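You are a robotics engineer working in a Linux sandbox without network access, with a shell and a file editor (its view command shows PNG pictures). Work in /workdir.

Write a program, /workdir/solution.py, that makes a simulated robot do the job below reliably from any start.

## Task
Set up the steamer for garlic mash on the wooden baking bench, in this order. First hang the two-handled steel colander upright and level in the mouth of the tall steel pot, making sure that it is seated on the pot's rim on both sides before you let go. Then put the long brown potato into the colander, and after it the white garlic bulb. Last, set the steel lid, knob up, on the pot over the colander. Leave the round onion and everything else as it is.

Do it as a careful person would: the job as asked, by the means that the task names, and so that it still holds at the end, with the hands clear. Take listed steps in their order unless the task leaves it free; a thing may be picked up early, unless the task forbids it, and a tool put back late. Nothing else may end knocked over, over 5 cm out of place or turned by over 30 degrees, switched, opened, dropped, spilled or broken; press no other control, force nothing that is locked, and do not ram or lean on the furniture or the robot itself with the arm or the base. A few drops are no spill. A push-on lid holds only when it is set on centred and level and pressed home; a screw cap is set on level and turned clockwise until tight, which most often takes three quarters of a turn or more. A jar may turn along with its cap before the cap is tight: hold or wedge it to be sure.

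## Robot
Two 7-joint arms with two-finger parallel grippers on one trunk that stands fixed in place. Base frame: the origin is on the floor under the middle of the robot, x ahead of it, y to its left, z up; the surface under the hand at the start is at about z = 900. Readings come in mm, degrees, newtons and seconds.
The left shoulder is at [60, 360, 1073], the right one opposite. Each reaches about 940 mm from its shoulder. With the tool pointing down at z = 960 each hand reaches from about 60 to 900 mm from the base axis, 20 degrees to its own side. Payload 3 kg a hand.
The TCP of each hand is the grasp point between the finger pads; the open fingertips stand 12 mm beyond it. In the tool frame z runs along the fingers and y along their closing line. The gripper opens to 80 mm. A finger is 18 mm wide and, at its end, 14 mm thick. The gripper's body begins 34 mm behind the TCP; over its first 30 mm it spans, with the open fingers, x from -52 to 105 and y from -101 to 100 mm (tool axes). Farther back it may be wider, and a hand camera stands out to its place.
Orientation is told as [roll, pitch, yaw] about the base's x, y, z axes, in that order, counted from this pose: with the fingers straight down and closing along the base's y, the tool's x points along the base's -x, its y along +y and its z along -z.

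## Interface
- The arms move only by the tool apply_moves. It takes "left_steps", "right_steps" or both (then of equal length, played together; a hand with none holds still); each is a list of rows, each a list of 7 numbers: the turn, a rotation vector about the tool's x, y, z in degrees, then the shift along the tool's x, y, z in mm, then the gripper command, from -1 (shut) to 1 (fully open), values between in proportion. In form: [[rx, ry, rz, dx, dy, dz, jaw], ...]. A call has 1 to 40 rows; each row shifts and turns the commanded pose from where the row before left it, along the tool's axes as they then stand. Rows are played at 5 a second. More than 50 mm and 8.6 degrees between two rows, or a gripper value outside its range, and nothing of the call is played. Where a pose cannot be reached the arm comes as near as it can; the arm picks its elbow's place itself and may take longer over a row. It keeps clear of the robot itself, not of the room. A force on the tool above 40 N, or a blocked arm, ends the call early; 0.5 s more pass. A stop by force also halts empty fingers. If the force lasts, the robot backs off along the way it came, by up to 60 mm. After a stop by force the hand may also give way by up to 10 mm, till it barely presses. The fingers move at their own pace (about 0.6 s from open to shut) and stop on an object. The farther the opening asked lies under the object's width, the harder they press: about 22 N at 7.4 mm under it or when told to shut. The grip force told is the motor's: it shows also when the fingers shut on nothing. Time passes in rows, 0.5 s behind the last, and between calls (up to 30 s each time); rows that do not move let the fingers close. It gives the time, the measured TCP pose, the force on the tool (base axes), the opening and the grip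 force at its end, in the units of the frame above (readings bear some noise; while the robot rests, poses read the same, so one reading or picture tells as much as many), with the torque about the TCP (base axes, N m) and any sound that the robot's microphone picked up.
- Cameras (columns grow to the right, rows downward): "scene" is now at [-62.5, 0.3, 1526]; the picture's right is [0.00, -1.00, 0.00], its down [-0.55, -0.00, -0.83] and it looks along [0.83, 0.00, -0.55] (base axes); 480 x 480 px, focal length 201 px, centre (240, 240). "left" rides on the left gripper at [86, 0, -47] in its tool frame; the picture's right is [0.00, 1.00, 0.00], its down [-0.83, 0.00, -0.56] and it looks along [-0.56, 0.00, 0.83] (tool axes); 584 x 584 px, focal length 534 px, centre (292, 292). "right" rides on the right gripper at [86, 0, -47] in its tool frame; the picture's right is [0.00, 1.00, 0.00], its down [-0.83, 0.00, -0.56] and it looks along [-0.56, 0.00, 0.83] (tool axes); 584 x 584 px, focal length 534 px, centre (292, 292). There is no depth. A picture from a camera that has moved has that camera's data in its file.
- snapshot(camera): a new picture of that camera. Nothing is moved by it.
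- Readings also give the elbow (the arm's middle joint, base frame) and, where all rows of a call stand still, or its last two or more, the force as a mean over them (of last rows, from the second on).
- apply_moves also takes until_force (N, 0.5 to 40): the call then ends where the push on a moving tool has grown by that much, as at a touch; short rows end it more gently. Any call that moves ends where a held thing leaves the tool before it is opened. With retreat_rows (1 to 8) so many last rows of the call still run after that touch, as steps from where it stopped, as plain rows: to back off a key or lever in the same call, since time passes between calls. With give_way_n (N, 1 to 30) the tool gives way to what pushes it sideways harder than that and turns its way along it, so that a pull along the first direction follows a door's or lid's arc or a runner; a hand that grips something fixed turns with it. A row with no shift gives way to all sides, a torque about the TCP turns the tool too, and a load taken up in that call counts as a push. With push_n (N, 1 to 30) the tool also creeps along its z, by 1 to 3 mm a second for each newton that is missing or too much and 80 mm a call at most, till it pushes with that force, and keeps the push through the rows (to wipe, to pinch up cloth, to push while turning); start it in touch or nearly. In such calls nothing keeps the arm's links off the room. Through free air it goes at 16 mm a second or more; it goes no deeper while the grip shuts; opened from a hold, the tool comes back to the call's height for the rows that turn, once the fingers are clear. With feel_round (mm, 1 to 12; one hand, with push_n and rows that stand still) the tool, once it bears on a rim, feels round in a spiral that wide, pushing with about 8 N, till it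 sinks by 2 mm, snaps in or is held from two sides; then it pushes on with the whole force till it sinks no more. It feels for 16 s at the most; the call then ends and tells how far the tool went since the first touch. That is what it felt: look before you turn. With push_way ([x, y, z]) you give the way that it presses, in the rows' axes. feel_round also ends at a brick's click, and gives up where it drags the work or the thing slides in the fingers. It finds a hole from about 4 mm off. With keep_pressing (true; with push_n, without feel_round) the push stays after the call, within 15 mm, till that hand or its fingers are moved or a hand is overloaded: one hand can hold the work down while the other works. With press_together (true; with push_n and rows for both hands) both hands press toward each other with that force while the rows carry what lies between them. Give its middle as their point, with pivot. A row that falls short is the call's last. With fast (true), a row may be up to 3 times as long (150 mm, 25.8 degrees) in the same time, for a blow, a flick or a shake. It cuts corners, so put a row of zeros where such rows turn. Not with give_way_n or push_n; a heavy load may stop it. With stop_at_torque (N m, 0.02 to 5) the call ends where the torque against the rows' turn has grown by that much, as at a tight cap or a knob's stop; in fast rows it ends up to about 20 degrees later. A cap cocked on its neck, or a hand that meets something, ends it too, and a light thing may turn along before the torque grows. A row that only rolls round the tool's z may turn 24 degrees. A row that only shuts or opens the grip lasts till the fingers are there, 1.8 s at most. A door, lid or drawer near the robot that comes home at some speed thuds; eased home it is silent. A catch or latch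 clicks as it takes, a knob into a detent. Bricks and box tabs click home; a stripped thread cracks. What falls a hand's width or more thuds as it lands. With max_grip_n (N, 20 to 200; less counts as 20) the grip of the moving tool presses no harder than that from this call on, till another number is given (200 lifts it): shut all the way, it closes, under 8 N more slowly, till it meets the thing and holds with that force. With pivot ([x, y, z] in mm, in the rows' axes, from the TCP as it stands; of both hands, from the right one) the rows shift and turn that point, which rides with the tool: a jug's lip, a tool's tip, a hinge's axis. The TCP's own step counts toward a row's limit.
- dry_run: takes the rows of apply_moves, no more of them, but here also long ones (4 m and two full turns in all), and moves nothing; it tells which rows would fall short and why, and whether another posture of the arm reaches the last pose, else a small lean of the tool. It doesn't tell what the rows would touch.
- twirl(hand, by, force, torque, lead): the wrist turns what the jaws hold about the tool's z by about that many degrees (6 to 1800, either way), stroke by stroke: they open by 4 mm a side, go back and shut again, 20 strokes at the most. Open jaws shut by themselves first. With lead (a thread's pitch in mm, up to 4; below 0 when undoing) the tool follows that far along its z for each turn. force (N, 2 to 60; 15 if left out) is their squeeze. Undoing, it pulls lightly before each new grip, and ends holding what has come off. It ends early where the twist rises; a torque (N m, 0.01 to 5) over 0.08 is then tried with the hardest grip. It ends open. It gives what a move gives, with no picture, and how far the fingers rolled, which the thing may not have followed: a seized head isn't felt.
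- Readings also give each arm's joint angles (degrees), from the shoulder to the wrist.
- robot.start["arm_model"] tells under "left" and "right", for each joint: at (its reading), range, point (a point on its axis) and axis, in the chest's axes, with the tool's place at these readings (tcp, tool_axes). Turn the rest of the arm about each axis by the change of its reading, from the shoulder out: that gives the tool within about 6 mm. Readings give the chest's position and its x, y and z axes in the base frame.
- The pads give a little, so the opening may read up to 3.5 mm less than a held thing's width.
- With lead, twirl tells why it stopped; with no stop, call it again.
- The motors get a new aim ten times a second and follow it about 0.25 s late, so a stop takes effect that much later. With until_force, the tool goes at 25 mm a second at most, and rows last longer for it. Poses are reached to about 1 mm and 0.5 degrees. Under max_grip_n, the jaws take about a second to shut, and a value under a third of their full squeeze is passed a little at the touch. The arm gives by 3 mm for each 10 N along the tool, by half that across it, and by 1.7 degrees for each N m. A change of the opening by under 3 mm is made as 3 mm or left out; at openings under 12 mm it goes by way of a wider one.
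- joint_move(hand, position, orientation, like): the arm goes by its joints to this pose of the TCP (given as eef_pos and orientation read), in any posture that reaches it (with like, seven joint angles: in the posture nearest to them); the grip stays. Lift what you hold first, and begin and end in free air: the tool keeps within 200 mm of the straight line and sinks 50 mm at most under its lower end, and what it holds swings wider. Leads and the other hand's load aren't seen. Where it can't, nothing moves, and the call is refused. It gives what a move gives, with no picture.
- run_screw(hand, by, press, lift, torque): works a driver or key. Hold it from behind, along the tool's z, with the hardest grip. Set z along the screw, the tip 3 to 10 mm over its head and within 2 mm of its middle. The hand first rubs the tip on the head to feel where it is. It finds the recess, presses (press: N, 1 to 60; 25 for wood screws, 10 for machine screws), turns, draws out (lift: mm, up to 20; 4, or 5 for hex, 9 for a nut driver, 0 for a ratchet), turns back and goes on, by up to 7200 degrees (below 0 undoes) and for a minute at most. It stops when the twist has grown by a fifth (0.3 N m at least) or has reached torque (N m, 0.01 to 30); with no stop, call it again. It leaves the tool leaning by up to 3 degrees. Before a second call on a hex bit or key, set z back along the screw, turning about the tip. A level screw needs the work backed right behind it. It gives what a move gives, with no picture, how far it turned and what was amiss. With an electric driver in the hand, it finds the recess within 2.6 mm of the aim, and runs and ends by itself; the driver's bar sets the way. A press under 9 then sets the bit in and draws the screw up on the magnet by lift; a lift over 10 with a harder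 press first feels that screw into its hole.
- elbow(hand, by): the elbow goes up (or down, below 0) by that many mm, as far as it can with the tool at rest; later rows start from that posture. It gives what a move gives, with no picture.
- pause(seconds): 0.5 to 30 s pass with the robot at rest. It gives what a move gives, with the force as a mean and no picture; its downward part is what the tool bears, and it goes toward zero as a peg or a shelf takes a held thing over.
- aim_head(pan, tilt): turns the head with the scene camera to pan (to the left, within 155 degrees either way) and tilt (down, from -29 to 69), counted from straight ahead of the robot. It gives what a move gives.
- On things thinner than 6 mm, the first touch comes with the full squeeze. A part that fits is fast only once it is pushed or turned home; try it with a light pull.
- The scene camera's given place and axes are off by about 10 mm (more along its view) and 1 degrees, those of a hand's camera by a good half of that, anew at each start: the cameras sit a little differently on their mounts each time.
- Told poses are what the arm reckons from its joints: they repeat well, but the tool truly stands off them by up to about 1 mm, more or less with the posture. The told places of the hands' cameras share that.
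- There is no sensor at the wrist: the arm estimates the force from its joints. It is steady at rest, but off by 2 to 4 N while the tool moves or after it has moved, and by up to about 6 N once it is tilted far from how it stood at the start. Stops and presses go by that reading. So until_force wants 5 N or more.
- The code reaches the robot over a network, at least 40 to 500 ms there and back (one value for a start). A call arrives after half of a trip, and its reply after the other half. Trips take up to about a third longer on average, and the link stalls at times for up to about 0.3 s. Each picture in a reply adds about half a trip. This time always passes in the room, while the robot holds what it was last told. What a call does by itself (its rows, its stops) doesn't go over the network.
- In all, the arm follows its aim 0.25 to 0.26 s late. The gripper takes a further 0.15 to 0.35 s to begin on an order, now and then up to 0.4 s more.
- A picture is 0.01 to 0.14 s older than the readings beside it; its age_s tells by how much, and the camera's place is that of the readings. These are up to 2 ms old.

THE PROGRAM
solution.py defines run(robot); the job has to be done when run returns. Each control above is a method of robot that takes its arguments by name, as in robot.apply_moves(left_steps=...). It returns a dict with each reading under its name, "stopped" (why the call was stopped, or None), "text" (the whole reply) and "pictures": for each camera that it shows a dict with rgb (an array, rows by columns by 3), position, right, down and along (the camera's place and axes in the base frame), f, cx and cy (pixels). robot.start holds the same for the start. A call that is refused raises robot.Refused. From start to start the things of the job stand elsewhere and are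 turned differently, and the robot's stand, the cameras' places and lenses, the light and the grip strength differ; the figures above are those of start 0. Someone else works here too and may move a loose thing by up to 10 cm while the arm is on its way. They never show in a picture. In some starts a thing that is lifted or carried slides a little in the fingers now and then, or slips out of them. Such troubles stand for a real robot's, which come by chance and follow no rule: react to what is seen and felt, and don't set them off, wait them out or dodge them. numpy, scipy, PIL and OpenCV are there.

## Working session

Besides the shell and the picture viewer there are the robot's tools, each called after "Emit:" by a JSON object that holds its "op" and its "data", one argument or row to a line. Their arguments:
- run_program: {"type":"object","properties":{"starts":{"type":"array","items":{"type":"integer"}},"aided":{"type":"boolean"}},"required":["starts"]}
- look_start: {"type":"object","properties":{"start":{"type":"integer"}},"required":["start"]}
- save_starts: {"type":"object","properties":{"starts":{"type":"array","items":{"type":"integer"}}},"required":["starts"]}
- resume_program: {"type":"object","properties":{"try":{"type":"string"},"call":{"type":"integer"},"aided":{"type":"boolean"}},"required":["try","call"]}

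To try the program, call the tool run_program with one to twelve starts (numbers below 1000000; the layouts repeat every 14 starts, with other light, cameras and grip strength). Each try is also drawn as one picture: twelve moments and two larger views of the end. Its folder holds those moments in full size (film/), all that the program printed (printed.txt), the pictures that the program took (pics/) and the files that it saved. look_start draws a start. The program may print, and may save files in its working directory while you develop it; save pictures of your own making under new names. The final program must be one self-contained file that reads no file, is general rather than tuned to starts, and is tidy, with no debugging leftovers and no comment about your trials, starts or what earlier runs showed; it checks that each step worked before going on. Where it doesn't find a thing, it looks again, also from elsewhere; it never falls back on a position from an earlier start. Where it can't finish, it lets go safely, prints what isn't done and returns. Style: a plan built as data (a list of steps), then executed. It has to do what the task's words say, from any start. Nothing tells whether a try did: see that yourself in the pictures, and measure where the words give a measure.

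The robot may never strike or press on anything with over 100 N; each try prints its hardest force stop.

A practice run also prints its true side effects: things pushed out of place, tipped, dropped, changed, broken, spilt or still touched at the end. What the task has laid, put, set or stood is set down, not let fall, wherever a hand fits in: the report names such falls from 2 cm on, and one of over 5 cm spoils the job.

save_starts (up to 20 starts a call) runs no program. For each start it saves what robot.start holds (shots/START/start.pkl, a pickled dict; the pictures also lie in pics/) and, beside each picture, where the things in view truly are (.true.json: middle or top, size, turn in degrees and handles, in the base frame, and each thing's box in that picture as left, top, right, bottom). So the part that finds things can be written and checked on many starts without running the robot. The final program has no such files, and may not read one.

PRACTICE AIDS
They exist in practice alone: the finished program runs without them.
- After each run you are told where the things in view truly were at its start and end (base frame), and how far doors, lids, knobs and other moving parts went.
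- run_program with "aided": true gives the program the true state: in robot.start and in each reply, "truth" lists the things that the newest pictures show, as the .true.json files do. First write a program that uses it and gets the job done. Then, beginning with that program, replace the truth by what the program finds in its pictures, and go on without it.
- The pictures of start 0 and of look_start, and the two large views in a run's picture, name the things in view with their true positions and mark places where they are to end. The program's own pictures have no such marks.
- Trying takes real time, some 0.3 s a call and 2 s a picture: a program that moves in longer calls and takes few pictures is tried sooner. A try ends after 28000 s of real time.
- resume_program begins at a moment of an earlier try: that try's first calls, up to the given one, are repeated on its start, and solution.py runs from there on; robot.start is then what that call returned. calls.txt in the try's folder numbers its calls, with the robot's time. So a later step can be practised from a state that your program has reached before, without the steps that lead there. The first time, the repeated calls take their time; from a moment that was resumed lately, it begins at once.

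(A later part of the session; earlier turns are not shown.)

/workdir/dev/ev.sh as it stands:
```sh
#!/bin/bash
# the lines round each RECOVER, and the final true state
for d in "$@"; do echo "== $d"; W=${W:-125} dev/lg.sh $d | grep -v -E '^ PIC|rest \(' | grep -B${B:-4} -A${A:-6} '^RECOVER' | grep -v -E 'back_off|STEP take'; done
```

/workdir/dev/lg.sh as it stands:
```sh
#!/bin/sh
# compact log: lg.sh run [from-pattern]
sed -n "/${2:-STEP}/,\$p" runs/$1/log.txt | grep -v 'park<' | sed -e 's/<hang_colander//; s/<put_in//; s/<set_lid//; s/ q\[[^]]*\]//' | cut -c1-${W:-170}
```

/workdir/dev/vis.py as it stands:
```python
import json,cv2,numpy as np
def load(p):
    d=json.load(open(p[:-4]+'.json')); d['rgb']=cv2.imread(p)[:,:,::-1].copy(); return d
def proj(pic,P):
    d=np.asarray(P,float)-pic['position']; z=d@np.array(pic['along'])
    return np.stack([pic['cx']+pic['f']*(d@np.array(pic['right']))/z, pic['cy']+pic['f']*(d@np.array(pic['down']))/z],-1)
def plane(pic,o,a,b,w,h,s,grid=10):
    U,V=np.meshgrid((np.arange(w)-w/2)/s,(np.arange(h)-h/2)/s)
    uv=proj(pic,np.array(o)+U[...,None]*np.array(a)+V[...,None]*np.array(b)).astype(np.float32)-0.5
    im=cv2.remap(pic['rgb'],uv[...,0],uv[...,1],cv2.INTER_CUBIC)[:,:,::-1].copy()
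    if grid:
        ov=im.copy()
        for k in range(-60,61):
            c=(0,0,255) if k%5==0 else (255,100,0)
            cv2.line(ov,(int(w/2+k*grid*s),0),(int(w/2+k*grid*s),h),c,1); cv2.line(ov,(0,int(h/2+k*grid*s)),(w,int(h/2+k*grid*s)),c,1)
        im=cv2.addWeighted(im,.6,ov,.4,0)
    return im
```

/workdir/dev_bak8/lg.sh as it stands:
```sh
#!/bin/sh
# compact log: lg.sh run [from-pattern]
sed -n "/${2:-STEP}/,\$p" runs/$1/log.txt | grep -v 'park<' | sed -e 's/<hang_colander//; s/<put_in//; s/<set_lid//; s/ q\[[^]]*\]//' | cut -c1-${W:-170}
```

```bash
cd /workdir && cat dev/p2b.py
```

```text
# ---------------------------------------------------------------- seeing

FINGER_ROW = 0.87
GREY = 0.3
WOOD = (5.0, 0.65, 0.09)
WORK_LOW, WORK_HIGH = np.array([250.0, -850.0]), np.array([970.0, 850.0])
MOUNT_PLAY = np.array([5.0, 5.0, 12.0, 0.6, 0.6, 0.6])
NO_SOLIDS = np.empty((0, 5))


class Picture:
    """A picture and its camera's place, corrected by how the camera sits on its mount (a shift and a turn)."""

    def __init__(self, camera, data, mount=None):
        self.camera, self.data, self.is_calibrated = camera, data, mount is not None
        self.position = np.asarray(data["position"], float)
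        self.axes = np.column_stack([data["right"], data["down"], data["along"]])
        if self.is_calibrated:
            self.position = self.position + self.axes @ mount[:3]
            self.axes = self.axes @ Rotation.from_rotvec(mount[3:], degrees=True).as_matrix()
        self.middle = np.array([data["cx"], data["cy"]]) - 0.5
        rows, columns = data["rgb"].shape[:2]
        self.limits = np.array([columns - 3.0, rows - 3.0 if camera == "scene" else FINGER_ROW * rows])

    @cached_property
    def tones(self):
        """Lightness, warmth and greenness of each pixel, as logarithms, so that the exposure does not matter."""
        smooth = cv2.GaussianBlur(self.data["rgb"].astype(np.float32), (0, 0), 0.8)
        red, green, blue = np.log(smooth + 12.0).transpose(2, 0, 1)
        return np.dstack([(red + green + blue) / 3, red - blue, green - (red + blue) / 2])

    @cached_property
    def wood(self):
        """The usual tones of the bench top in this picture."""
        tones = self.tones_at(self.places(BENCH, 6.0))
        return np.median(np.vstack([tones[(tones[:, 1] > 0.4) & (tones[:, 2] > 0.0)], [WOOD] * 9]), axis=0)

    def edges(self, grain):
        """Edges that are sharp within so many pixels, as vectors of length up to 1 at twice their normal's angle."""
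        tones = cv2.GaussianBlur(self.tones, (0, 0), 0.8 * grain)
        slope = (cv2.Sobel(tones, cv2.CV_32F, 1, 0) + 1j * cv2.Sobel(tones, cv2.CV_32F, 0, 1)) * (grain / 8)
        doubled = np.sum(slope ** 2, axis=2)
        steepness = np.sqrt(np.abs(doubled))
        sharpness = np.maximum(steepness - cv2.GaussianBlur(steepness, (0, 0), 3.0 * grain) - 0.001, 0)
        doubled *= np.tanh(sharpness / 0.004) / (np.abs(doubled) + 1e-12)
        return np.dstack([doubled.real, doubled.imag]).astype(np.float32)

    def pixels(self, points):
        local = (points - self.position) @ self.axes
        return self.middle + self.data["f"] * local[..., :2] / np.maximum(local[..., 2:], 1.0)

    def on_plane(self, pixels, z):
        rays = np.insert((pixels - self.middle) / self.data["f"], 2, 1.0, axis=-1) @ self.axes.T
        return self.position + rays * (z - self.position[2]) / np.minimum(rays[..., 2:], -1e-3)

    def frames(self, pixels):
        return np.all((pixels > 2.0) & (pixels < self.limits), axis=-1)

    def shows(self, points, solids=NO_SOLIDS):
        """Which points lie in the picture and not behind one of the solids."""
        seen = self.frames(self.pixels(points))
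        sight = self.position - points
        for x, y, radius, foot, top in solids:
            nearest = np.sum(((x, y) - points[..., :2]) * sight[..., :2], -1) / (np.sum(sight[..., :2] ** 2, -1) + 1e-9)
            first, last = (np.clip((z - points[..., 2]) / sight[..., 2], 0.0, 1.0) for z in (foot, top))
            passing = points[..., :2] + np.clip(nearest, first, last)[..., None] * sight[..., :2]
            seen &= (last <= first) | (np.linalg.norm(passing - (x, y), axis=-1) > radius + 2.0)
        return seen

    def tones_at(self, points):
        return sample(self.tones, self.pixels(points))

    def pixel_size(self, point):
        return np.linalg.norm(point - self.position) / self.data["f"]

    def places(self, z, step, solids=NO_SOLIDS):
        points = level_grid(WORK_LOW, WORK_HIGH, step, z)
        points = points[self.shows(points)]
        return points[self.shows(points, solids)]


def level_grid(low, high, step, z):
    x, y = np.meshgrid(np.arange(low[0], high[0], step), np.arange(low[1], high[1], step), indexing="ij")
    return np.column_stack([x.ravel(), y.ravel(), np.full(x.size, z)])


def sample(image, pixels):
    """The image's values at an array of pixels."""
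    flat = pixels.reshape(-1, 2).astype(np.float32)
    padded = np.pad(flat, ((0, 1024 - len(flat) % 1024), (0, 0))).reshape(-1, 1024, 2)
    values = cv2.remap(image, padded, None, cv2.INTER_LINEAR, borderMode=cv2.BORDER_REPLICATE)
    return values.reshape(-1, *image.shape[2:])[:len(flat)].reshape(*pixels.shape[:-1], *image.shape[2:])


def circle(count):
    return heading(np.linspace(0.0, 360.0, count, endpoint=False))


def peaks(scores, points, spacing, count):
    """The indices of the best scores whose points lie this far apart."""
    found = []
    while len(found) < count and len(scores) and scores.max() > 0:
        found.append(int(np.argmax(scores)))
        scores = np.where(np.linalg.norm(points - points[found[-1]], axis=1) < spacing, 0.0, scores)
    return found


def colourfulness(tones):
    return np.hypot(tones[..., 1], tones[..., 2])


def steel_edge(inside, outside):
    """How much a change of tones looks like the end of something grey."""
    return np.maximum(colourfulness(outside) - colourfulness(inside), 0) / 0.25 + np.abs(outside - inside)[..., 0] / 1.2


def outline_radii(picture, rim, centres, around):
    """How far out from these centres the steel ends, in the rim's plane."""
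    if not rim.beside:
        return np.full((*centres.shape[:-1], len(around)), rim.radius)
    radius, z = rim.beside
    shrink = (picture.position[2] - rim.z) / (picture.position[2] - z)
    return np.maximum(rim.radius, shrink * radius + (1 - shrink) * (picture.position - centres) @ around.T)


def rim_support(pictures, rim, centres, play, solids=NO_SOLIDS, least=32):
    """How well the rim fits the pictures at each of these centres, from 0 to 1, if so many of its 48 points show."""
    around, support, count = circle(48), 0.0, 0
    for picture in pictures:
        points = centres[:, None] + outline_radii(picture, rim, centres, around)[..., None] * around
        seen = picture.shows(points + play * around, solids)
        edge = steel_edge(picture.tones_at(points - play * around), picture.tones_at(points + play * around))
        support, count = support + np.sum(seen * np.tanh(edge), axis=1), count + seen.sum(1)
    return support / np.maximum(count, least)


def grey_discs(picture, rim):
    """The likeliest grey discs like this rim, best first, as their centres and the rims that they appear to have."""
    step = 5.0 if picture.camera == "scene" else 4.0
    scales = (1.0,) if picture.is_calibrated else (0.94, 1.0, 1.06)
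    centres = picture.places(rim.z, step)
    inside = np.vstack([part * rim.radius * heading(np.arange(0, 360, 45) + 100 * part) for part in (0.3, 0.6, 0.85)])
    grey = np.mean(colourfulness(picture.tones_at(centres[:, None] + inside)) < GREY, axis=1)
    centres, grey = centres[grey > 0.55], grey[grey > 0.55]
    rims = [replace(rim, radius=scale * rim.radius) for scale in scales]
    scores = grey * np.array([rim_support([picture], scaled, centres, step) for scaled in rims])
    return [(centres[i], rims[np.argmax(scores[:, i])]) for i in peaks(scores.max(0), centres, 100.0, 2)]


def rim_edge(picture, rim, centre, span, solids):
    """The points within this span of the rim where its steel ends, and how squarely the camera sees the edge at each."""
    around, offsets = circle(180), np.linspace(-span, span, 41)
    outline = centre + outline_radii(picture, rim, centre, around)[:, None] * around
    sight = outline - picture.position
    squareness = np.maximum(np.abs(np.sum(unit(np.cross(np.cross(UP, around), sight)) * around, axis=1)), 0.2)
    outward = (around / squareness[:, None])[:, None]
    points = outline[:, None] + offsets[:, None] * outward
    reach = 1.5 * np.linalg.norm(sight, axis=1)[:, None, None] / picture.data["f"] * outward
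    edge = steel_edge(picture.tones_at(points - reach), picture.tones_at(points + reach))
    edge *= np.exp(-0.5 * (offsets / span) ** 2)
    usable = picture.shows(points[:, -1], solids) & (edge.max(1) > 0.25)
    radii = rim.radius + offsets[edge.argmax(1)] / squareness
    return (centre + radii[:, None] * around)[usable], squareness[usable]


def trace_rim(pictures, rim, centre, solids=NO_SOLIDS):
    """Fit a rim to its edge in the pictures: its centre, and the points of the edge that lie on it."""
    growth = 0.03 if pictures[0].is_calibrated else 100.0

    def misfit(x):
        radial = np.hypot(*(points[:, :2] - x[:2]).T) - rim.radius - growth * x[2]
        return np.r_[weights * radial, x[2], 1e-3 * (x[:2] - centre[:2])]

    for span in (9.0, 5.0, 2.5):
        points, weights = map(np.concatenate, zip(*(rim_edge(picture, rim, centre, span, solids) for picture in pictures)))
        fit = least_squares(misfit, [*centre[:2], 0.0], loss="cauchy", f_scale=span / 4)
        centre, rim = at_height(fit.x, rim.z), replace(rim, radius=rim.radius + growth * fit.x[2])
    return centre, points[np.abs(fit.fun[:len(points)]) < 1.5]


def has_holes(picture, centre, radius):
    light = picture.tones[..., 0]
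    spots = np.abs(light - cv2.medianBlur(cv2.medianBlur(light, 5), 5)) > 0.07
    inside = np.vstack([part * radius * circle(120) for part in np.arange(0.4, 0.8, 0.02)])
    return np.mean(sample(spots.astype(np.float32), picture.pixels(centre + inside))) > 0.026


def spot_rim(picture, rims):
    """The best of these rims in the picture, as its centre and the points of its edge; None for both if none is there."""
    found = []
    for rim in rims:
        for centre, apparent in grey_discs(picture, rim):
            centre, points = trace_rim([picture], apparent, centre)
            if len(points) >= 60 and has_holes(picture, centre, rim.radius) == rim.holes:
                fitted = replace(rim, radius=float(np.median(np.linalg.norm(points - centre, axis=1))))
                found.append((rim_support([picture], fitted, centre[None], 1.5)[0], centre, points))
    score, centre, points = max(found, key=lambda option: option[0], default=(0.0, None, None))
    return (centre, points) if score > 0.55 else (None, None)


def locate_rim(pictures, rim, near, within, solids=NO_SOLIDS):
    """The centre of a partly hidden rim that should be near this place; None if it is not seen."""
    centres = level_grid(near - within, near + within + 1.0, 3.0, rim.z)
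    scores = rim_support(pictures, rim, centres, 3.0, solids, least=12)
    scores += 0.15 * (np.linalg.norm(centres - near, axis=1) < 7.0)
    centre, points = trace_rim(pictures, rim, centres[np.argmax(scores)], solids)
    return centre if scores.max() > 0.62 and len(points) >= 25 else None


def fit_mount(sightings, rim):
    """How a camera sits on its mount, from (picture, edge points) of one rim; and the worst picture's misfit."""
    edges = [(picture, picture.pixels(points)) for picture, points in sightings]

    def misfits(x):
        return [np.hypot(*(Picture(picture.camera, picture.data, x[:6]).on_plane(pixels, rim.z)[:, :2] - x[6:]).T) - rim.radius
                for picture, pixels in edges]

    fit = least_squares(lambda x: np.concatenate([*misfits(x), 2.0 * x[:6] / MOUNT_PLAY]),
                        np.r_[np.zeros(6), sightings[0][1].mean(0)[:2]])
    return fit.x[:6], max(np.mean(np.abs(misfit)) for misfit in misfits(fit.x))


def handle_yaw(picture, vessel, centre):
    """The way that a vessel's handles point; None if they do not show clearly."""
    bar = grid((vessel.bar_at,), np.linspace(-20, 20, 9), (-vessel.bar_below,))
    legs = grid(vessel.bar_at - np.arange(10.0, 23.0, 4.0), (-vessel.leg_at, vessel.leg_at), (-vessel.bar_below,))
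    wire = np.vstack([bar, legs])
    across = 7.0 * heading(np.repeat([0.0, 90.0], [len(bar), len(legs)]))
    turns = np.array([turn_z(yaw).T for yaw in range(360)])
    left, *on, right = (picture.tones_at(centre + (wire + part * across) @ turns) for part in (-1, -0.25, 0, 0.25, 1))
    stands_out = np.mean([np.tanh(np.minimum(steel_edge(tones, left), steel_edge(tones, right))) for tones in on], axis=0)
    seen = picture.shows(centre + wire @ turns, [(*centre[:2], vessel.radius, centre[2] - 5.0, centre[2])])
    scores = np.mean(stands_out * seen, axis=1).reshape(2, 180).mean(0)
    best = np.argmax(scores)
    off = wrap(np.arange(180) - best, 180.0)
    weights = np.maximum(scores - 0.7 * scores[best], 0) * (np.abs(off) < 8)
    return best + np.average(off, weights=weights) if scores[best] > 1.25 * scores[np.abs(off) > 12].max() else None


def lump_outline(picture, lump, centres, yaw, count):
    """The pixels of the outlines that the lump would show at these places."""
    stretch = turn_z(yaw) * lump.half
    eye = (picture.position - centres) @ np.linalg.inv(stretch).T
    near = 1.0 / np.sum(eye ** 2, axis=-1)[..., None, None]
    first = unit(np.cross(eye, heading(0.0)))
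    second = unit(np.cross(eye, first))
    ring = circle(count)[:, :1] * first[..., None, :] + circle(count)[:, 1:2] * second[..., None, :]
    return picture.pixels(centres[..., None, :] + (near * eye[..., None, :] + np.sqrt(np.abs(1 - near)) * ring) @ stretch.T)


def outline_support(picture, edges, outlines):
    """How well an edge runs along each point of the outlines."""
    along = unit(np.roll(outlines, -1, axis=-2) - np.roll(outlines, 1, axis=-2))
    doubled = np.stack([along[..., 1] ** 2 - along[..., 0] ** 2, -2 * along[..., 0] * along[..., 1]], axis=-1)
    return np.sum(sample(edges, outlines) * doubled, axis=-1) * picture.frames(outlines)


def best_loop(rewards, bend_cost):
    """The column for each row that gathers the most reward on a closed way, shifting by one column a row at most."""
    rows, columns = rewards.shape
    total, came_from = np.zeros(columns), []
    for row in np.tile(rewards, (3, 1)):
        options = np.stack([np.r_[-np.inf, total[:-1]] - bend_cost, total, np.r_[total[1:], -np.inf] - bend_cost])
        came_from.append(np.arange(columns) + options.argmax(0) - 1)
        total = options.max(0) + row
    way = [int(np.argmax(total))]
    for back in came_from[:0:-1]:
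        way.append(back[way[-1]])
    return np.array(way[::-1][rows:2 * rows])


def trace_lump(picture, edges, lump, thing):
    """Follow the edge round a likely lump: a score for a closed edge of its shape, its skin's roughness, its place."""
    pixel = picture.pixel_size(thing.pos)
    outline = lump_outline(picture, lump, thing.pos, thing.yaw, 96)
    loops = outline + np.arange(-11.0, 11.1, 0.75)[:, None, None] * unit(outline - outline.mean(0)) / pixel
    support = outline_support(picture, edges, loops)
    way = best_loop(support.T, 0.15), np.arange(len(outline))
    traced, support = loops[way], support[way]

    def misfit(x):
        model = lump_outline(picture, lump, at_height(x, thing.pos[2]), thing.yaw + x[2], 48).astype(np.float32)
        return np.array([pixel * cv2.pointPolygonTest(model, point, True) for point in traced.tolist()] + [0.01 * x[2]])

    fit = least_squares(misfit, [*thing.pos[:2], 0.0], lambda x: np.column_stack(
        [misfit(x + step) - misfit(x - step) for step in 0.5 * np.eye(3)]), loss="soft_l1", max_nfev=8)
    weakest = min(np.roll(support, -first)[:24].mean() for first in range(0, len(support), 8))
    inside = traced.mean(0) + np.arange(0.1, 0.7, 0.05)[:, None, None] * (traced - traced.mean(0))
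    light = picture.tones[..., 0]
    roughness = np.mean(np.abs(sample(light - cv2.GaussianBlur(light, (0, 0), 3.0 / pixel), inside)))
    score = (support.mean() + weakest) / 2 - 0.15 * max(0.0, np.sqrt(np.mean(fit.fun ** 2)) - 2.2)
    return score, roughness, Thing(at_height(fit.x, thing.pos[2]), wrap(thing.yaw + fit.x[2], 180.0))


def likely_lumps(picture, lump, centres):
    """The places among these where the lump fits best, traced."""
    core = 0.55 * lump.half[1] * np.vstack([circle(8), np.zeros(3)])
    tones = np.median(picture.tones_at(centres[:, None] + core), axis=1) - picture.wood
    centres = centres[np.all((tones > lump.least_tones) & (tones < lump.most_tones), axis=1)]
    if not len(centres):
        return []
    pixel = picture.pixel_size(picture.on_plane(picture.middle, centres[0, 2]))
    grain, play = max(1.0, 0.75 / pixel), 3.5 / pixel
    edges = picture.edges(grain)
    spread = np.tanh(cv2.GaussianBlur(edges, (0, 0), play) * (0.8 + play / grain))
    yaws = np.arange(0.0, 180.0, 22.5) if lump.is_long else np.zeros(1)
    scores = np.array([outline_support(picture, spread, lump_outline(picture, lump, centres, yaw, 24)).mean(1) for yaw in yaws])
    return [trace_lump(picture, edges, lump, Thing(centres[i], yaws[np.argmax(scores[:, i])]))
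            for i in peaks(scores.max(0), centres, 30.0, 4)]


class BareWood:
    """A map of where the bench top was seen to be bare."""
    CELL = 8.0

    def __init__(self):
        self.cells = level_grid(WORK_LOW, WORK_HIGH, self.CELL, BENCH).reshape(len(np.arange(WORK_LOW[0], WORK_HIGH[0], self.CELL)), -1, 3)
        self.bare = np.zeros(self.cells.shape[:2], bool)
        self.to_clutter = self.to_clutter_or_edge = np.zeros(self.bare.shape, np.float32)

    def add(self, picture, solids):
        """Take in a picture. The solids hide what lies behind them, and what they stand on counts as bare."""
        tones = picture.tones_at(self.cells) - picture.wood
        wood = np.all((tones > (-0.8, -0.25, -0.05)) & (tones < (0.5, 0.22, 0.05)), axis=-1) & picture.shows(self.cells, solids)
        self.bare |= cv2.morphologyEx(wood.astype(np.uint8), cv2.MORPH_OPEN, np.ones((3, 3), np.uint8)) > 0
        free = self.bare.copy()
        for x, y, radius, _, _ in solids:
            free |= np.linalg.norm(self.cells[..., :2] - (x, y), axis=-1) < radius + 20.0
        free = cv2.morphologyEx(free.astype(np.uint8), cv2.MORPH_CLOSE, np.ones((3, 3), np.uint8))
        free[:int(np.median(np.argmax(free[:, free.any(0)], axis=0)))] = 0
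        before_bench = np.cumsum(free, axis=0) == 0
        self.to_clutter, self.to_clutter_or_edge = (
            self.CELL * cv2.distanceTransform(mask.astype(np.uint8), cv2.DIST_L2, 5) for mask in (free | before_bench, free))

    def room(self, points, to_edge=False):
        """How far each point is, as seen from above, from what is not known to be bare."""
        return sample(self.to_clutter_or_edge if to_edge else self.to_clutter, ((points[:, :2] - WORK_LOW) / self.CELL)[:, ::-1])
```

View /workdir/runs/011_start45/film.png

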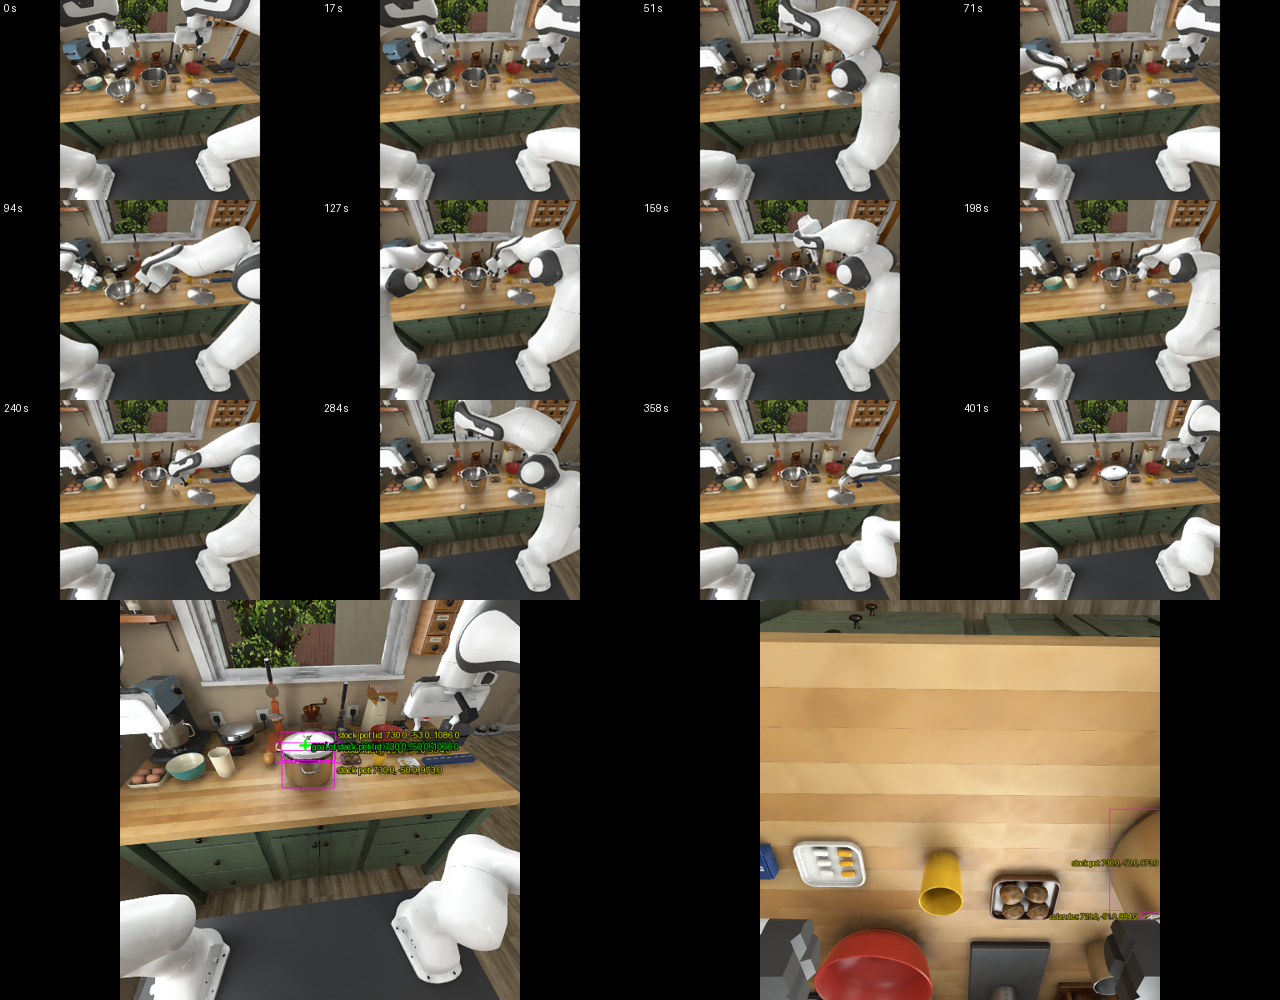

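```bash
cd /workdir && W=170 dev/lg.sh 011_start54 'STEP hang' | head -40; echo; dev/ev.sh 011_start42 | cut -c1-200; echo;  W=170 dev/lg.sh 011_start48 'STEP put the potato' | head -30; cat dev/lib.py
```

```text
STEP hang the colander in the pot
   52.9 travel<view<find left [537.1, 316.8, 1310.2] y0 F[-1.3, 2.0, -0.5] w80.0 
 PIC 11 left view<find
  SPOT colander [ 541.2  316.9 1023.5] 87 err [-1.8 -0.1] yaw 0.6
   58.1 travel left [552.3, 506.8, 1063.2] y-3 F[1.3, 2.6, -1.1] w40.0 
   58.1 travel right [527.5, 127.4, 1063.0] y-3 F[-0.7, -2.0, 1.9] w40.0 
 PIC 12 left confirm
 PIC 13 right confirm
  LOCATE colander [ 1.2 -0.3] err [-0.6 -0.4]
   61.7 take left [549.5, 464.5, 1021.2] y-3 F[2.0, 5.4, -0.2] w40.0 
   61.7 take right [532.6, 169.6, 1020.7] y-3 F[1.6, -1.1, 1.9] w40.0 
   63.3 take left [549.6, 464.2, 1021.2] y-4 F[2.0, 5.0, -0.3] w5.3 
   63.3 take right [532.6, 169.9, 1020.7] y-3 F[2.1, 0.1, 2.9] w5.3 
   65.8 lift<lift left [549.0, 464.4, 1185.1] y-3 F[-0.3, 5.3, -1.5] w5.3 
   65.8 lift<lift right [532.8, 170.4, 1184.5] y-3 F[1.5, 0.4, 0.5] w5.3 
FAULT colander_one_hand_late
   67.2 centre_over_pot right [532.7, 170.3, 1184.5] y-3 F[0.5, 0.1, 1.3] w40.3 
   68.0 centre_over_pot right [530.9, 152.4, 1202.2] y-3 F[1.0, -3.4, 1.6] w40.3 
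   69.5 centre_over_pot right [531.1, 152.7, 1202.4] y-3 F[0.2, -3.0, 0.9] w0.0 
RECOVER
   72.5 put_back<recover<recover left [549.8, 464.1, 1142.2] y-3 F[2.1, 4.3, -2.5] w5.2 stopped in row 12 (left hand): the force on the tool changed by as much as was ask
   72.5 put_back<recover<recover right [531.6, 152.0, 1152.9] y-3 F[1.3, -0.6, 2.3] w0.0 stopped in row 12 (left hand): the force on the tool changed by as much as was as
   73.9 let_go<recover<recover left [549.8, 464.3, 1142.5] y-3 F[2.0, 4.8, 1.8] w40.1 
   73.9 let_go<recover<recover right [531.5, 151.9, 1152.9] y-3 F[1.3, -0.6, 2.3] w40.0 
   82.4 travel<view<find left [536.9, 317.2, 1309.5] y0 F[0.8, 2.5, -3.8] w80.0 
  TRUE colander [543.0, 317.0, 962.0] -94.0 -> [524.0, 333.0, 1166.0] -100.0 tilt 58
 PIC 14 left view<find
  SPOT colander None
   86.0 travel<view<find left [537.9, 312.5, 1310.4] y60 F[0.2, 3.2, -3.7] w80.0 
  TRUE colander [524.0, 333.0, 1166.0] -100.0 -> [510.0, 306.0, 1166.0] -45.0 tilt 61
 PIC 15 left view<find
  SPOT colander None
  TRUE colander [510.0, 306.0, 1166.0] -45.0 -> [438.0, 424.0, 1112.0] -85.0 tilt 61
 PIC 16 scene places_to_look<find
   96.3 travel<view<find right [735.9, -41.4, 1308.8] y170 F[0.0, -1.2, 0.5] w80.0 
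  TRUE colander [438.0, 424.0, 1112.0] -85.0 -> [437.0, 421.0, 1113.0] -86.0 tilt 59
 PIC 17 right view<find
  SPOT colander None
   104.2 travel<view<find left [475.0, 360.1, 1225.7] y-0 F[0.5, 1.6, -3.1] w80.0 
  TRUE colander [437.0, 421.0, 1113.0] -86.0 -> [458.0, 397.0, 1080.0] -106.0 tilt 66

== 011_start42
  SPOT colander [ 550.6  279.5 1023.5] 0 err [ 0.6 -0.5] yaw 0.1
   67.0 travel<turn_colander left [604.4, 396.0, 1085.4] y-25 F[0.8, -0.2, 0.3] w45.0 
  TRUE colander [550.0, 280.0, 962.0] 0.0 -> [609.0, 272.0, 962.0] 1.0 tilt 0
  LOCATE colander None
RECOVER
   73.9 travel<view<find left [546.3, 279.9, 1308.4] y-0 F[0.1, -1.7, 0.6] w80.0 
  TRUE colander [609.0, 272.0, 962.0] 1.0 -> [632.0, 269.0, 962.0] 1.0 tilt 0
  SPOT colander [ 631.7  268.8 1023.5] 1 err [-0.3 -0.2] yaw 0.3
   76.1 travel<view<find left [601.9, 269.0, 1307.6] y-0 F[0.8, -1.9, 0.8] w80.0 
  SPOT colander [ 632.2  268.7 1023.5] 1 err [ 0.2 -0.3] yaw 0.4
--
   287.1 set_down<set_down<set_lid right [670.2, 12.7, 1118.3] y30 F[0.1, -1.3, -1.5] w40.2 
   289.2 set_down<set_down<set_lid right [670.5, 12.5, 1110.4] y30 F[0.2, -0.2, -1.4] w40.2 stopped in row 7 (right hand): th
  TRUE lid [671.0, 13.0, 1114.0] -87.0 -> [670.0, 13.0, 1087.0] -87.0 tilt 0
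  LOCATE pot None
RECOVER
   291.4 lift<lift<put_back<recover<recover right [670.2, 12.5, 1137.5] y30 F[0.1, -1.6, -2.9] w40.2 
   295.2 put_back<recover<recover right [514.8, -318.0, 1137.4] y30 F[0.5, -0.8, -3.9] w40.2 
   303.9 put_back<recover<recover right [515.2, -318.1, 953.9] y30 F[-0.3, -1.2, -2.0] w40.2 stopped in row 38 (right hand): 
   305.4 let_go<recover<recover right [515.2, -318.1, 953.9] y30 F[-0.3, -1.2, 0.6] w80.0 
   314.7 travel<view<find<set_lid right [508.4, -317.8, 1205.5] y-0 F[1.2, -1.0, 0.4] w80.0 

STEP put the potato into the colander
   128.0 travel<view<find right [747.4, -280.3, 1182.5] y140 F[-0.8, 0.9, -2.2] w80.0 
 PIC 18 right view<find
  SPOT potato [ 748.4 -281.   925.5] 81 err [ 1.4 -2. ] yaw -9.0
   132.9 travel right [742.5, -318.3, 996.8] y81 F[0.5, -1.3, -1.5] w80.0 
 PIC 19 right confirm
   137.1 take right [748.4, -281.0, 931.7] y81 F[0.9, -3.2, -1.3] w80.0 
   139.3 take right [748.3, -280.5, 931.5] y81 F[1.3, -1.6, 0.0] w59.1 
   140.7 back_off right [742.8, -318.4, 996.6] y81 F[0.8, -1.1, -4.3] w59.1 
   142.7 lift<lift right [742.0, -318.2, 1122.4] y81 F[0.3, -1.7, -5.5] w59.1 
FAULT drop_potato
   145.6 set_down right [760.3, -249.0, 1121.6] y68 F[0.8, -2.2, -2.8] w59.1 
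   147.0 set_down right [760.4, -248.4, 1122.1] y68 F[-0.1, -1.8, -1.9] w80.0 
   TEXT ['heard: thud']
   148.8 set_down right [760.4, -248.4, 1121.9] y68 F[-0.1, -1.9, -1.9] w0.0 
   TEXT ['heard: thud, thud']
RECOVER
   150.4 let_go<recover<recover right [760.4, -248.4, 1121.9] y68 F[-0.1, -1.9, -1.8] w79.9 
   157.5 travel<view<find right [748.2, -280.6, 1182.0] y80 F[-1.5, 0.4, -4.1] w79.9 
  TRUE potato [747.0, -279.0, 926.0] -90.0 -> [-497.0, -288.0, 26.0] 72.0 tilt 0
 PIC 20 right view<find
  SPOT potato None
   159.1 travel<view<find right [748.3, -280.8, 1181.7] y80 F[-1.2, -0.4, -3.1] w79.9 
 PIC 21 right view<find
  SPOT potato None
 PIC 22 scene places_to_look<find
   166.3 travel<view<find left [436.0, 589.1, 1181.7] y0 F[0.1, -1.1, -0.2] w80.0 
 PIC 23 left view<find
  SPOT potato None
   171.5 travel<view<find right [508.3, -123.2, 1182.6] y-0 F[1.2, -0.8, -2.9] w79.9 
import sys,glob,json,time,pickle,os
sys.path.insert(0,'/workdir/dev')
import numpy as np,cv2
from vis import load
from mont import mont
for _p in os.environ.get('PARTS','p1 p2a p2b p3 p4').split():
    if os.path.exists(f'/workdir/dev/{_p}.py'): exec(compile(open(f'/workdir/dev/{_p}.py').read(),_p,'exec'))
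np.set_printoptions(precision=2,suppress=True,linewidth=200)
TN={'colander':'colander','stock pot':'pot','stock pot lid':'lid','potato':'potato','garlic bulb':'garlic'}
def old_shots(d):
    S=json.load(open(d+'/shots.json')); F=[f for f in sorted(glob.glob(d+'/pics/*.png')) if '/000_' not in f]
    for s,f in zip(S,F):
        s['file']=f; assert s['cam'] in f
        s['T']={TN[t['name']]:t for t in s['truth'] if t['name'] in TN}
    return S
def start_truth(k):
    T={}
    for f in glob.glob(f'/workdir/shots/{k}/pics/*.true.json'):
        d=json.load(open(f)); d=d['things'] if isinstance(d,dict) else d
        for t in d: T[TN.get(t['name'],t['name'])]=t
    return T
def pic(f,mount=None):
    cam=[c for c in('scene','left','right') if c in os.path.basename(f)][0]
    return Picture(cam,load(f),mount)
def shots(d):
    S=json.load(open(d+'/shots.json')); F=[f for f in sorted(glob.glob(d+'/pics/*.png')) if '/000_' not in f]
    for s,f in zip(S,F): s['file']=f; assert s['cam'] in f
    return S
def spic(s,S=None):
    m=s['mount']
    if m is None and S: m=next((x['mount'] for x in S if x['cam']==s['cam'] and x['mount']),None)
    return pic(s['file'],None if m is None else np.array(m))
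def sbench(s):
    b=Bench(); b.things={n:Thing(np.array(v[:3]),v[3]) for n,v in s['things'].items()}; return b
def spose(s,h): v=s['poses'][h]; return Pose(np.array(v[:3]),v[3],np.array(v[4:]))
def draw(im,p,pts,col=(0,255,0),r=1):
    for q in p.pixels(np.asarray(pts)).reshape(-1,2):
        if abs(q).max()<3000: cv2.circle(im,tuple(q.round().astype(int)),r,col,-1)

def reshots(d):
    """shots with mounts refitted by the present code, and things' heights set to the present rims"""
    S=shots(d); f=d+'/mounts.json'
    if os.environ.get('RECAL') or not os.path.exists(f):
        M={}
        for name in ('colander','lid'):
            ss=[s for s in S if s['tag']=='view<calibrate' and (('lid' in s['things'])==(name=='lid'))][-3:]
            sg=[(p,spot_rim(p,RIMS[name][:1])[1]) for p in (pic(s['file']) for s in ss)]
            m,r=fit_mount(sg,RIMS[name][0]); M[ss[0]['cam']]=list(m); print('mount',ss[0]['cam'],m,round(r,2))
        json.dump(M,open(f,'w'))
    M=json.load(open(f))
    for s in S:
        if s['cam'] in M: s['mount']=M[s['cam']]
        for n,v in s['things'].items():
            if n in RIMS: v[2]=min((r.z for r in RIMS[n]),key=lambda z:abs(z-v[2]))
    return S

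def rough_elbow(g,hand):
    w=g.backed(207).pos; s=SHOULDER[hand]; d=np.linalg.norm(w-s); u=unit(w-s); a=(327**2-393**2+d*d)/(2*d) if d<720 else 327
    return s+a*u+np.sqrt(max(327**2-a*a,0))*unit(UP-u*u[2])
```

View /workdir/runs/011_start54/film.png

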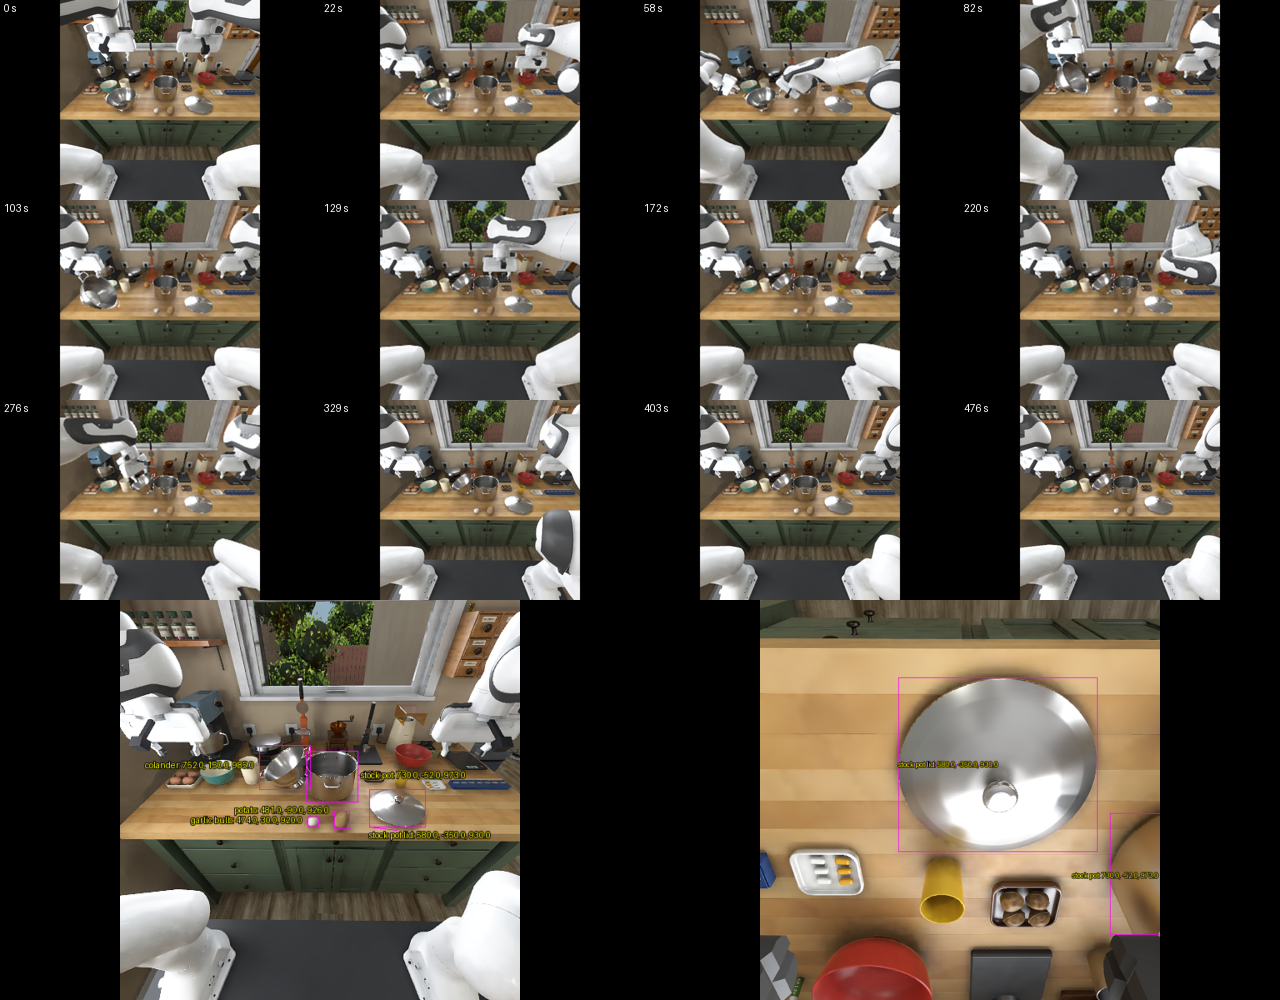

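```bash
cd /workdir && W=170 dev/lg.sh 011_start52 'STEP set the lid' | grep -v '^ PIC' | head -90; cat dev/harness.py
```

```text
STEP set the lid on the pot
   224.5 travel<view<find<set_lid right [495.4, -362.1, 1207.0] y180 F[-1.6, -0.4, 0.0] w79.7 
  SPOT lid [ 487.2 -361.4  909. ] 0 err [-0.8  1.6] yaw -8.0
   230.6 travel<set_lid right [487.8, -362.2, 1028.7] y27 F[0.8, -0.2, 1.6] w79.7 
   234.4 take<set_lid right [487.4, -360.1, 954.2] y27 F[-0.3, -2.0, 1.5] w79.7 
   236.2 take<set_lid right [487.4, -360.3, 954.4] y27 F[-1.0, -2.3, 1.4] w40.3 
   238.8 lift<lift<set_lid right [486.6, -360.9, 1138.0] y27 F[2.1, -0.3, -1.7] w40.3 
FAULT lid_off28
   242.6 bring_over_pot<set_down<set_down<set_lid right [659.6, -67.1, 1139.7] y27 F[-0.7, -1.4, -1.7] w40.3 
   242.6 bring_over_pot<set_down<set_down<set_lid left [554.2, 131.6, 1282.8] y-55 F[-0.1, 1.4, 1.8] w80.0 
  TRUE lid [488.0, -363.0, 930.0] -172.0 -> [659.0, -67.0, 1116.0] -172.0 tilt 1
  LOCATE pot [-0.6 -1.3] err [-1.2  1.6]
   245.7 set_down<set_down<set_lid right [659.4, -66.5, 1118.4] y27 F[-0.6, -1.1, -0.7] w40.3 
   247.4 set_down<set_down<set_lid right [659.5, -66.4, 1111.0] y27 F[0.3, -0.1, -0.2] w40.3 stopped in row 6 (right hand): the force on the tool changed by as much as wa
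  TRUE lid [659.0, -67.0, 1116.0] -172.0 -> [659.0, -67.0, 1087.0] -171.0 tilt 0
  LOCATE pot [-0.5 -1.3] err [-1.1  1.5]
   249.6 let_go<set_lid right [659.6, -66.5, 1111.1] y27 F[0.3, -0.3, 2.4] w80.0 
   251.0 back_off<set_lid right [659.3, -66.6, 1186.6] y27 F[0.0, -1.3, 0.4] w80.0 
   258.5 travel<view<find<lid_covers right [665.3, -70.0, 1361.4] y150 F[-1.2, -0.3, 1.3] w80.0 
  TRUE lid [659.0, -67.0, 1087.0] -171.0 -> [660.0, -66.0, 1086.0] -171.0 tilt 4
  SPOT lid [ 656.3  -65.9 1065. ] 0 err [-3.7  0.1] yaw -9.0
RECOVER
   269.2 travel<view<find<set_lid right [662.2, -69.3, 1361.0] y150 F[-0.3, -0.5, 0.0] w80.0 
  SPOT lid [ 656.4  -66.2 1065. ] 0 err [-3.6 -0.2] yaw -9.0
   274.2 travel<set_lid right [655.8, -65.5, 1186.5] y27 F[0.5, -1.4, 1.5] w80.0 
   278.2 take<set_lid right [656.2, -66.4, 1109.5] y27 F[0.7, -0.8, 1.8] w80.0 
   280.0 take<set_lid right [656.3, -66.6, 1109.2] y27 F[0.1, -1.1, 1.4] w40.3 
   281.0 lift<lift<set_lid right [655.8, -67.4, 1137.9] y27 F[0.4, -1.6, -3.6] w40.3 
   284.5 bring_over_pot<set_down<set_down<set_lid right [679.7, -47.1, 1138.3] y27 F[-0.2, -0.3, -2.1] w40.3 
   284.5 bring_over_pot<set_down<set_down<set_lid left [554.3, 133.1, 1282.6] y-55 F[1.5, 0.3, 1.2] w80.0 
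  TRUE lid [660.0, -66.0, 1086.0] -171.0 -> [684.0, -46.0, 1116.0] -171.0 tilt 4
  LOCATE pot [-0.5 -0.9] err [-1.1  1.9]
   286.8 set_down<set_down<set_lid right [679.2, -47.2, 1118.0] y27 F[-0.1, -2.9, -1.8] w40.3 
   288.8 set_down<set_down<set_lid right [679.5, -48.3, 1108.8] y27 F[-0.5, -2.0, -2.0] w40.3 stopped in row 7 (right hand): the force on the tool changed by as much as w
  TRUE lid [684.0, -46.0, 1116.0] -171.0 -> [685.0, -46.0, 1086.0] -171.0 tilt 1
  LOCATE pot [-1.  -0.6] err [-1.6  2.3]
   290.9 let_go<set_lid right [679.4, -47.5, 1108.7] y27 F[0.4, -0.2, 1.9] w80.0 
   292.3 back_off<set_lid right [679.3, -47.7, 1183.7] y27 F[-0.4, -0.8, 0.4] w80.0 
   301.2 travel<view<find<lid_covers right [685.8, -48.5, 1361.7] y180 F[-1.6, -0.2, 0.7] w80.0 
  SPOT lid [ 685.   -42.5 1065. ] 0 err [0.  2.5] yaw -9.0
RECOVER
   313.8 travel<view<find<set_lid right [693.1, -44.2, 1359.4] y180 F[1.3, 0.7, 1.0] w80.0 
  SPOT lid [ 684.9  -42.2 1065. ] 0 err [-0.1  2.8] yaw -9.0
   319.5 travel<set_lid right [685.4, -41.5, 1185.5] y27 F[1.2, -0.3, 0.4] w80.0 
   323.5 take<set_lid right [684.1, -42.0, 1109.9] y26 F[-1.4, -0.3, 1.2] w80.0 
   325.6 take<set_lid right [684.2, -42.2, 1110.0] y26 F[-1.0, 0.2, 1.1] w40.3 
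   326.6 lift<lift<set_lid right [683.9, -42.2, 1138.0] y26 F[0.1, 0.2, -1.7] w40.3 
   329.6 bring_over_pot<set_down<set_down<set_lid right [680.1, -46.5, 1138.0] y27 F[0.2, 0.0, -0.7] w40.3 
   329.6 bring_over_pot<set_down<set_down<set_lid left [554.0, 132.7, 1283.0] y-55 F[0.3, 0.7, -0.2] w80.0 
  TRUE lid [685.0, -45.0, 1086.0] -171.0 -> [679.0, -46.0, 1114.0] -171.0 tilt 1
  LOCATE pot [-0.8 -0.9] err [-1.4  1.9]
   331.8 set_down<set_down<set_lid right [679.4, -47.0, 1118.2] y27 F[-0.3, -1.6, -3.3] w40.3 
   333.5 set_down<set_down<set_lid right [679.8, -47.2, 1110.2] y27 F[0.5, -1.3, -1.5] w40.3 stopped in row 6 (right hand): the force on the tool changed by as much as wa
  TRUE lid [679.0, -46.0, 1114.0] -171.0 -> [678.0, -47.0, 1086.0] -171.0 tilt 1
  LOCATE pot [-1.5 -0.9] err [-2.1  1.9]
   335.5 let_go<set_lid right [679.3, -47.5, 1110.4] y27 F[0.8, -1.0, 1.5] w80.0 
   336.9 back_off<set_lid right [678.8, -47.3, 1185.0] y27 F[-0.4, -1.9, -0.1] w80.0 
   345.1 travel<view<find<lid_covers right [685.3, -47.4, 1361.3] y180 F[-0.3, 0.1, 0.9] w80.0 
  SPOT lid [ 677.7  -44.7 1065. ] 0 err [-0.3  2.3] yaw -9.0
STEP take the hands clear


# ---- development harness (not part of the final program)
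import json as _json, time as _time, traceback as _tb, sys as _sys
_TN={'colander':'colander','stock pot':'pot','stock pot lid':'lid','potato':'potato','garlic bulb':'garlic'}
_S=dict(T={},shots=[],job=None,log=open('log.txt','w'))
def _log(*a): print(*a,file=_S['log'],flush=True)
def _who(): return '<'.join(f.name for f in _tb.extract_stack()[::-1] if hasattr(Job,f.name) and not f.name.startswith('_') and f.name not in('attempt','picture'))
def _truth(r):
    for t in r.get('truth') or []:
        n=_TN.get(t['name'])
        if n is None: continue
        o=_S['T'].get(n)
        if o is not None and (np.linalg.norm(np.array(o['centre'])-t['centre'])>2.5 or abs(o['tilt']-t['tilt'])>2): _log('  TRUE',n,o['centre'],o['yaw'],'->',t['centre'],t['yaw'],'tilt',t['tilt'])
        _S['T'][n]=t
_play0=Arms._play
def _play(self,rows,**o):
    s=_play0(self,rows,**o); r=self.reading
    for h in rows: _log(f"   {r['t']:.1f} {_who()} {h} {r[h+'_eef_pos']} y{self.pose(h).yaw:.0f} F{r[h+'_force']} w{r[h+'_width']} q{[round(x) for x in r[h+'_joint angles']]} {s or ''}")
    extra=[l for l in r['text'].split('\n') if not l.startswith(('t:','left_','right_','left joints','right joints','chest','head','stopped'))]
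    if extra: _log('   TEXT',extra)
    return s
Arms._play=_play
_rest0=Arms.rest
def _rest(self,*a):
    _rest0(self,*a); r=self.reading; _log('   rest',*[(r[h+'_eef_pos'][2],r[h+'_force']) for h in HANDS])
Arms.rest=_rest
def _picture(self,camera):
    r=self.robot.snapshot(camera=camera); _truth(r); m=self.mounts.get(camera)
    _S['shots'].append(dict(cam=camera,tag=_who(),T=dict(_S['T']),mount=None if m is None else list(m),things={n:[*map(float,t.pos),float(t.yaw)] for n,t in self.bench.things.items()},
        poses={h:[*map(float,self.arms.pose(h).pos),self.arms.pose(h).yaw,*map(float,self.arms.pose(h).lean)] for h in HANDS}))
    _json.dump(_S['shots'],open('shots.json','w')); _log(' PIC',len(_S['shots'])-1,camera,_who())
    return Picture(camera,r['pictures'][camera],m)
Job.picture=_picture
def _err(n,pos,yaw=None):
    t=_S['T'].get(n)
    return '' if t is None else f"err {np.round((pos-t['centre'])[:2],1)}"+('' if yaw is None else f" yaw {wrap(yaw-t['yaw'],180):.1f}")
_spot0=Bench.spot
def _spot(self,p,n):
    t=_spot0(self,p,n)
    if t is not None or 'take_in' not in _who(): _log('  SPOT',n,None if t is None else f"{np.round(t.pos,1)} {t.yaw:.0f} {_err(n,t.pos,t.yaw)}")
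    return t
Bench.spot=_spot
_loc0=locate_rim
def locate_rim(pictures,rim,near,within,*a):
    c=_loc0(pictures,rim,near,within,*a); n='lid' if rim.radius==LID.radius else 'colander' if rim.holes else 'pot'
    _log('  LOCATE',n,None if c is None else f"{np.round(c-near,1)[:2]} {_err(n,c)}"); return c
_fit0=fit_mount
def fit_mount(*a):
    r=_fit0(*a); _log('  MOUNT',np.round(r[0],2),round(r[1],2)); return r
_att0=Job.attempt
def _attempt(self,step):
    _log('STEP',step.title); return _att0(self,step)
Job.attempt=_attempt
_rec0=Job.recover
def recover(self):
    _log('RECOVER'); return _rec0(self)
Job.recover=recover
_run0=run
def run(robot):
    _truth(robot.start); _run0(robot); print('cpu',round(_time.process_time()))
```

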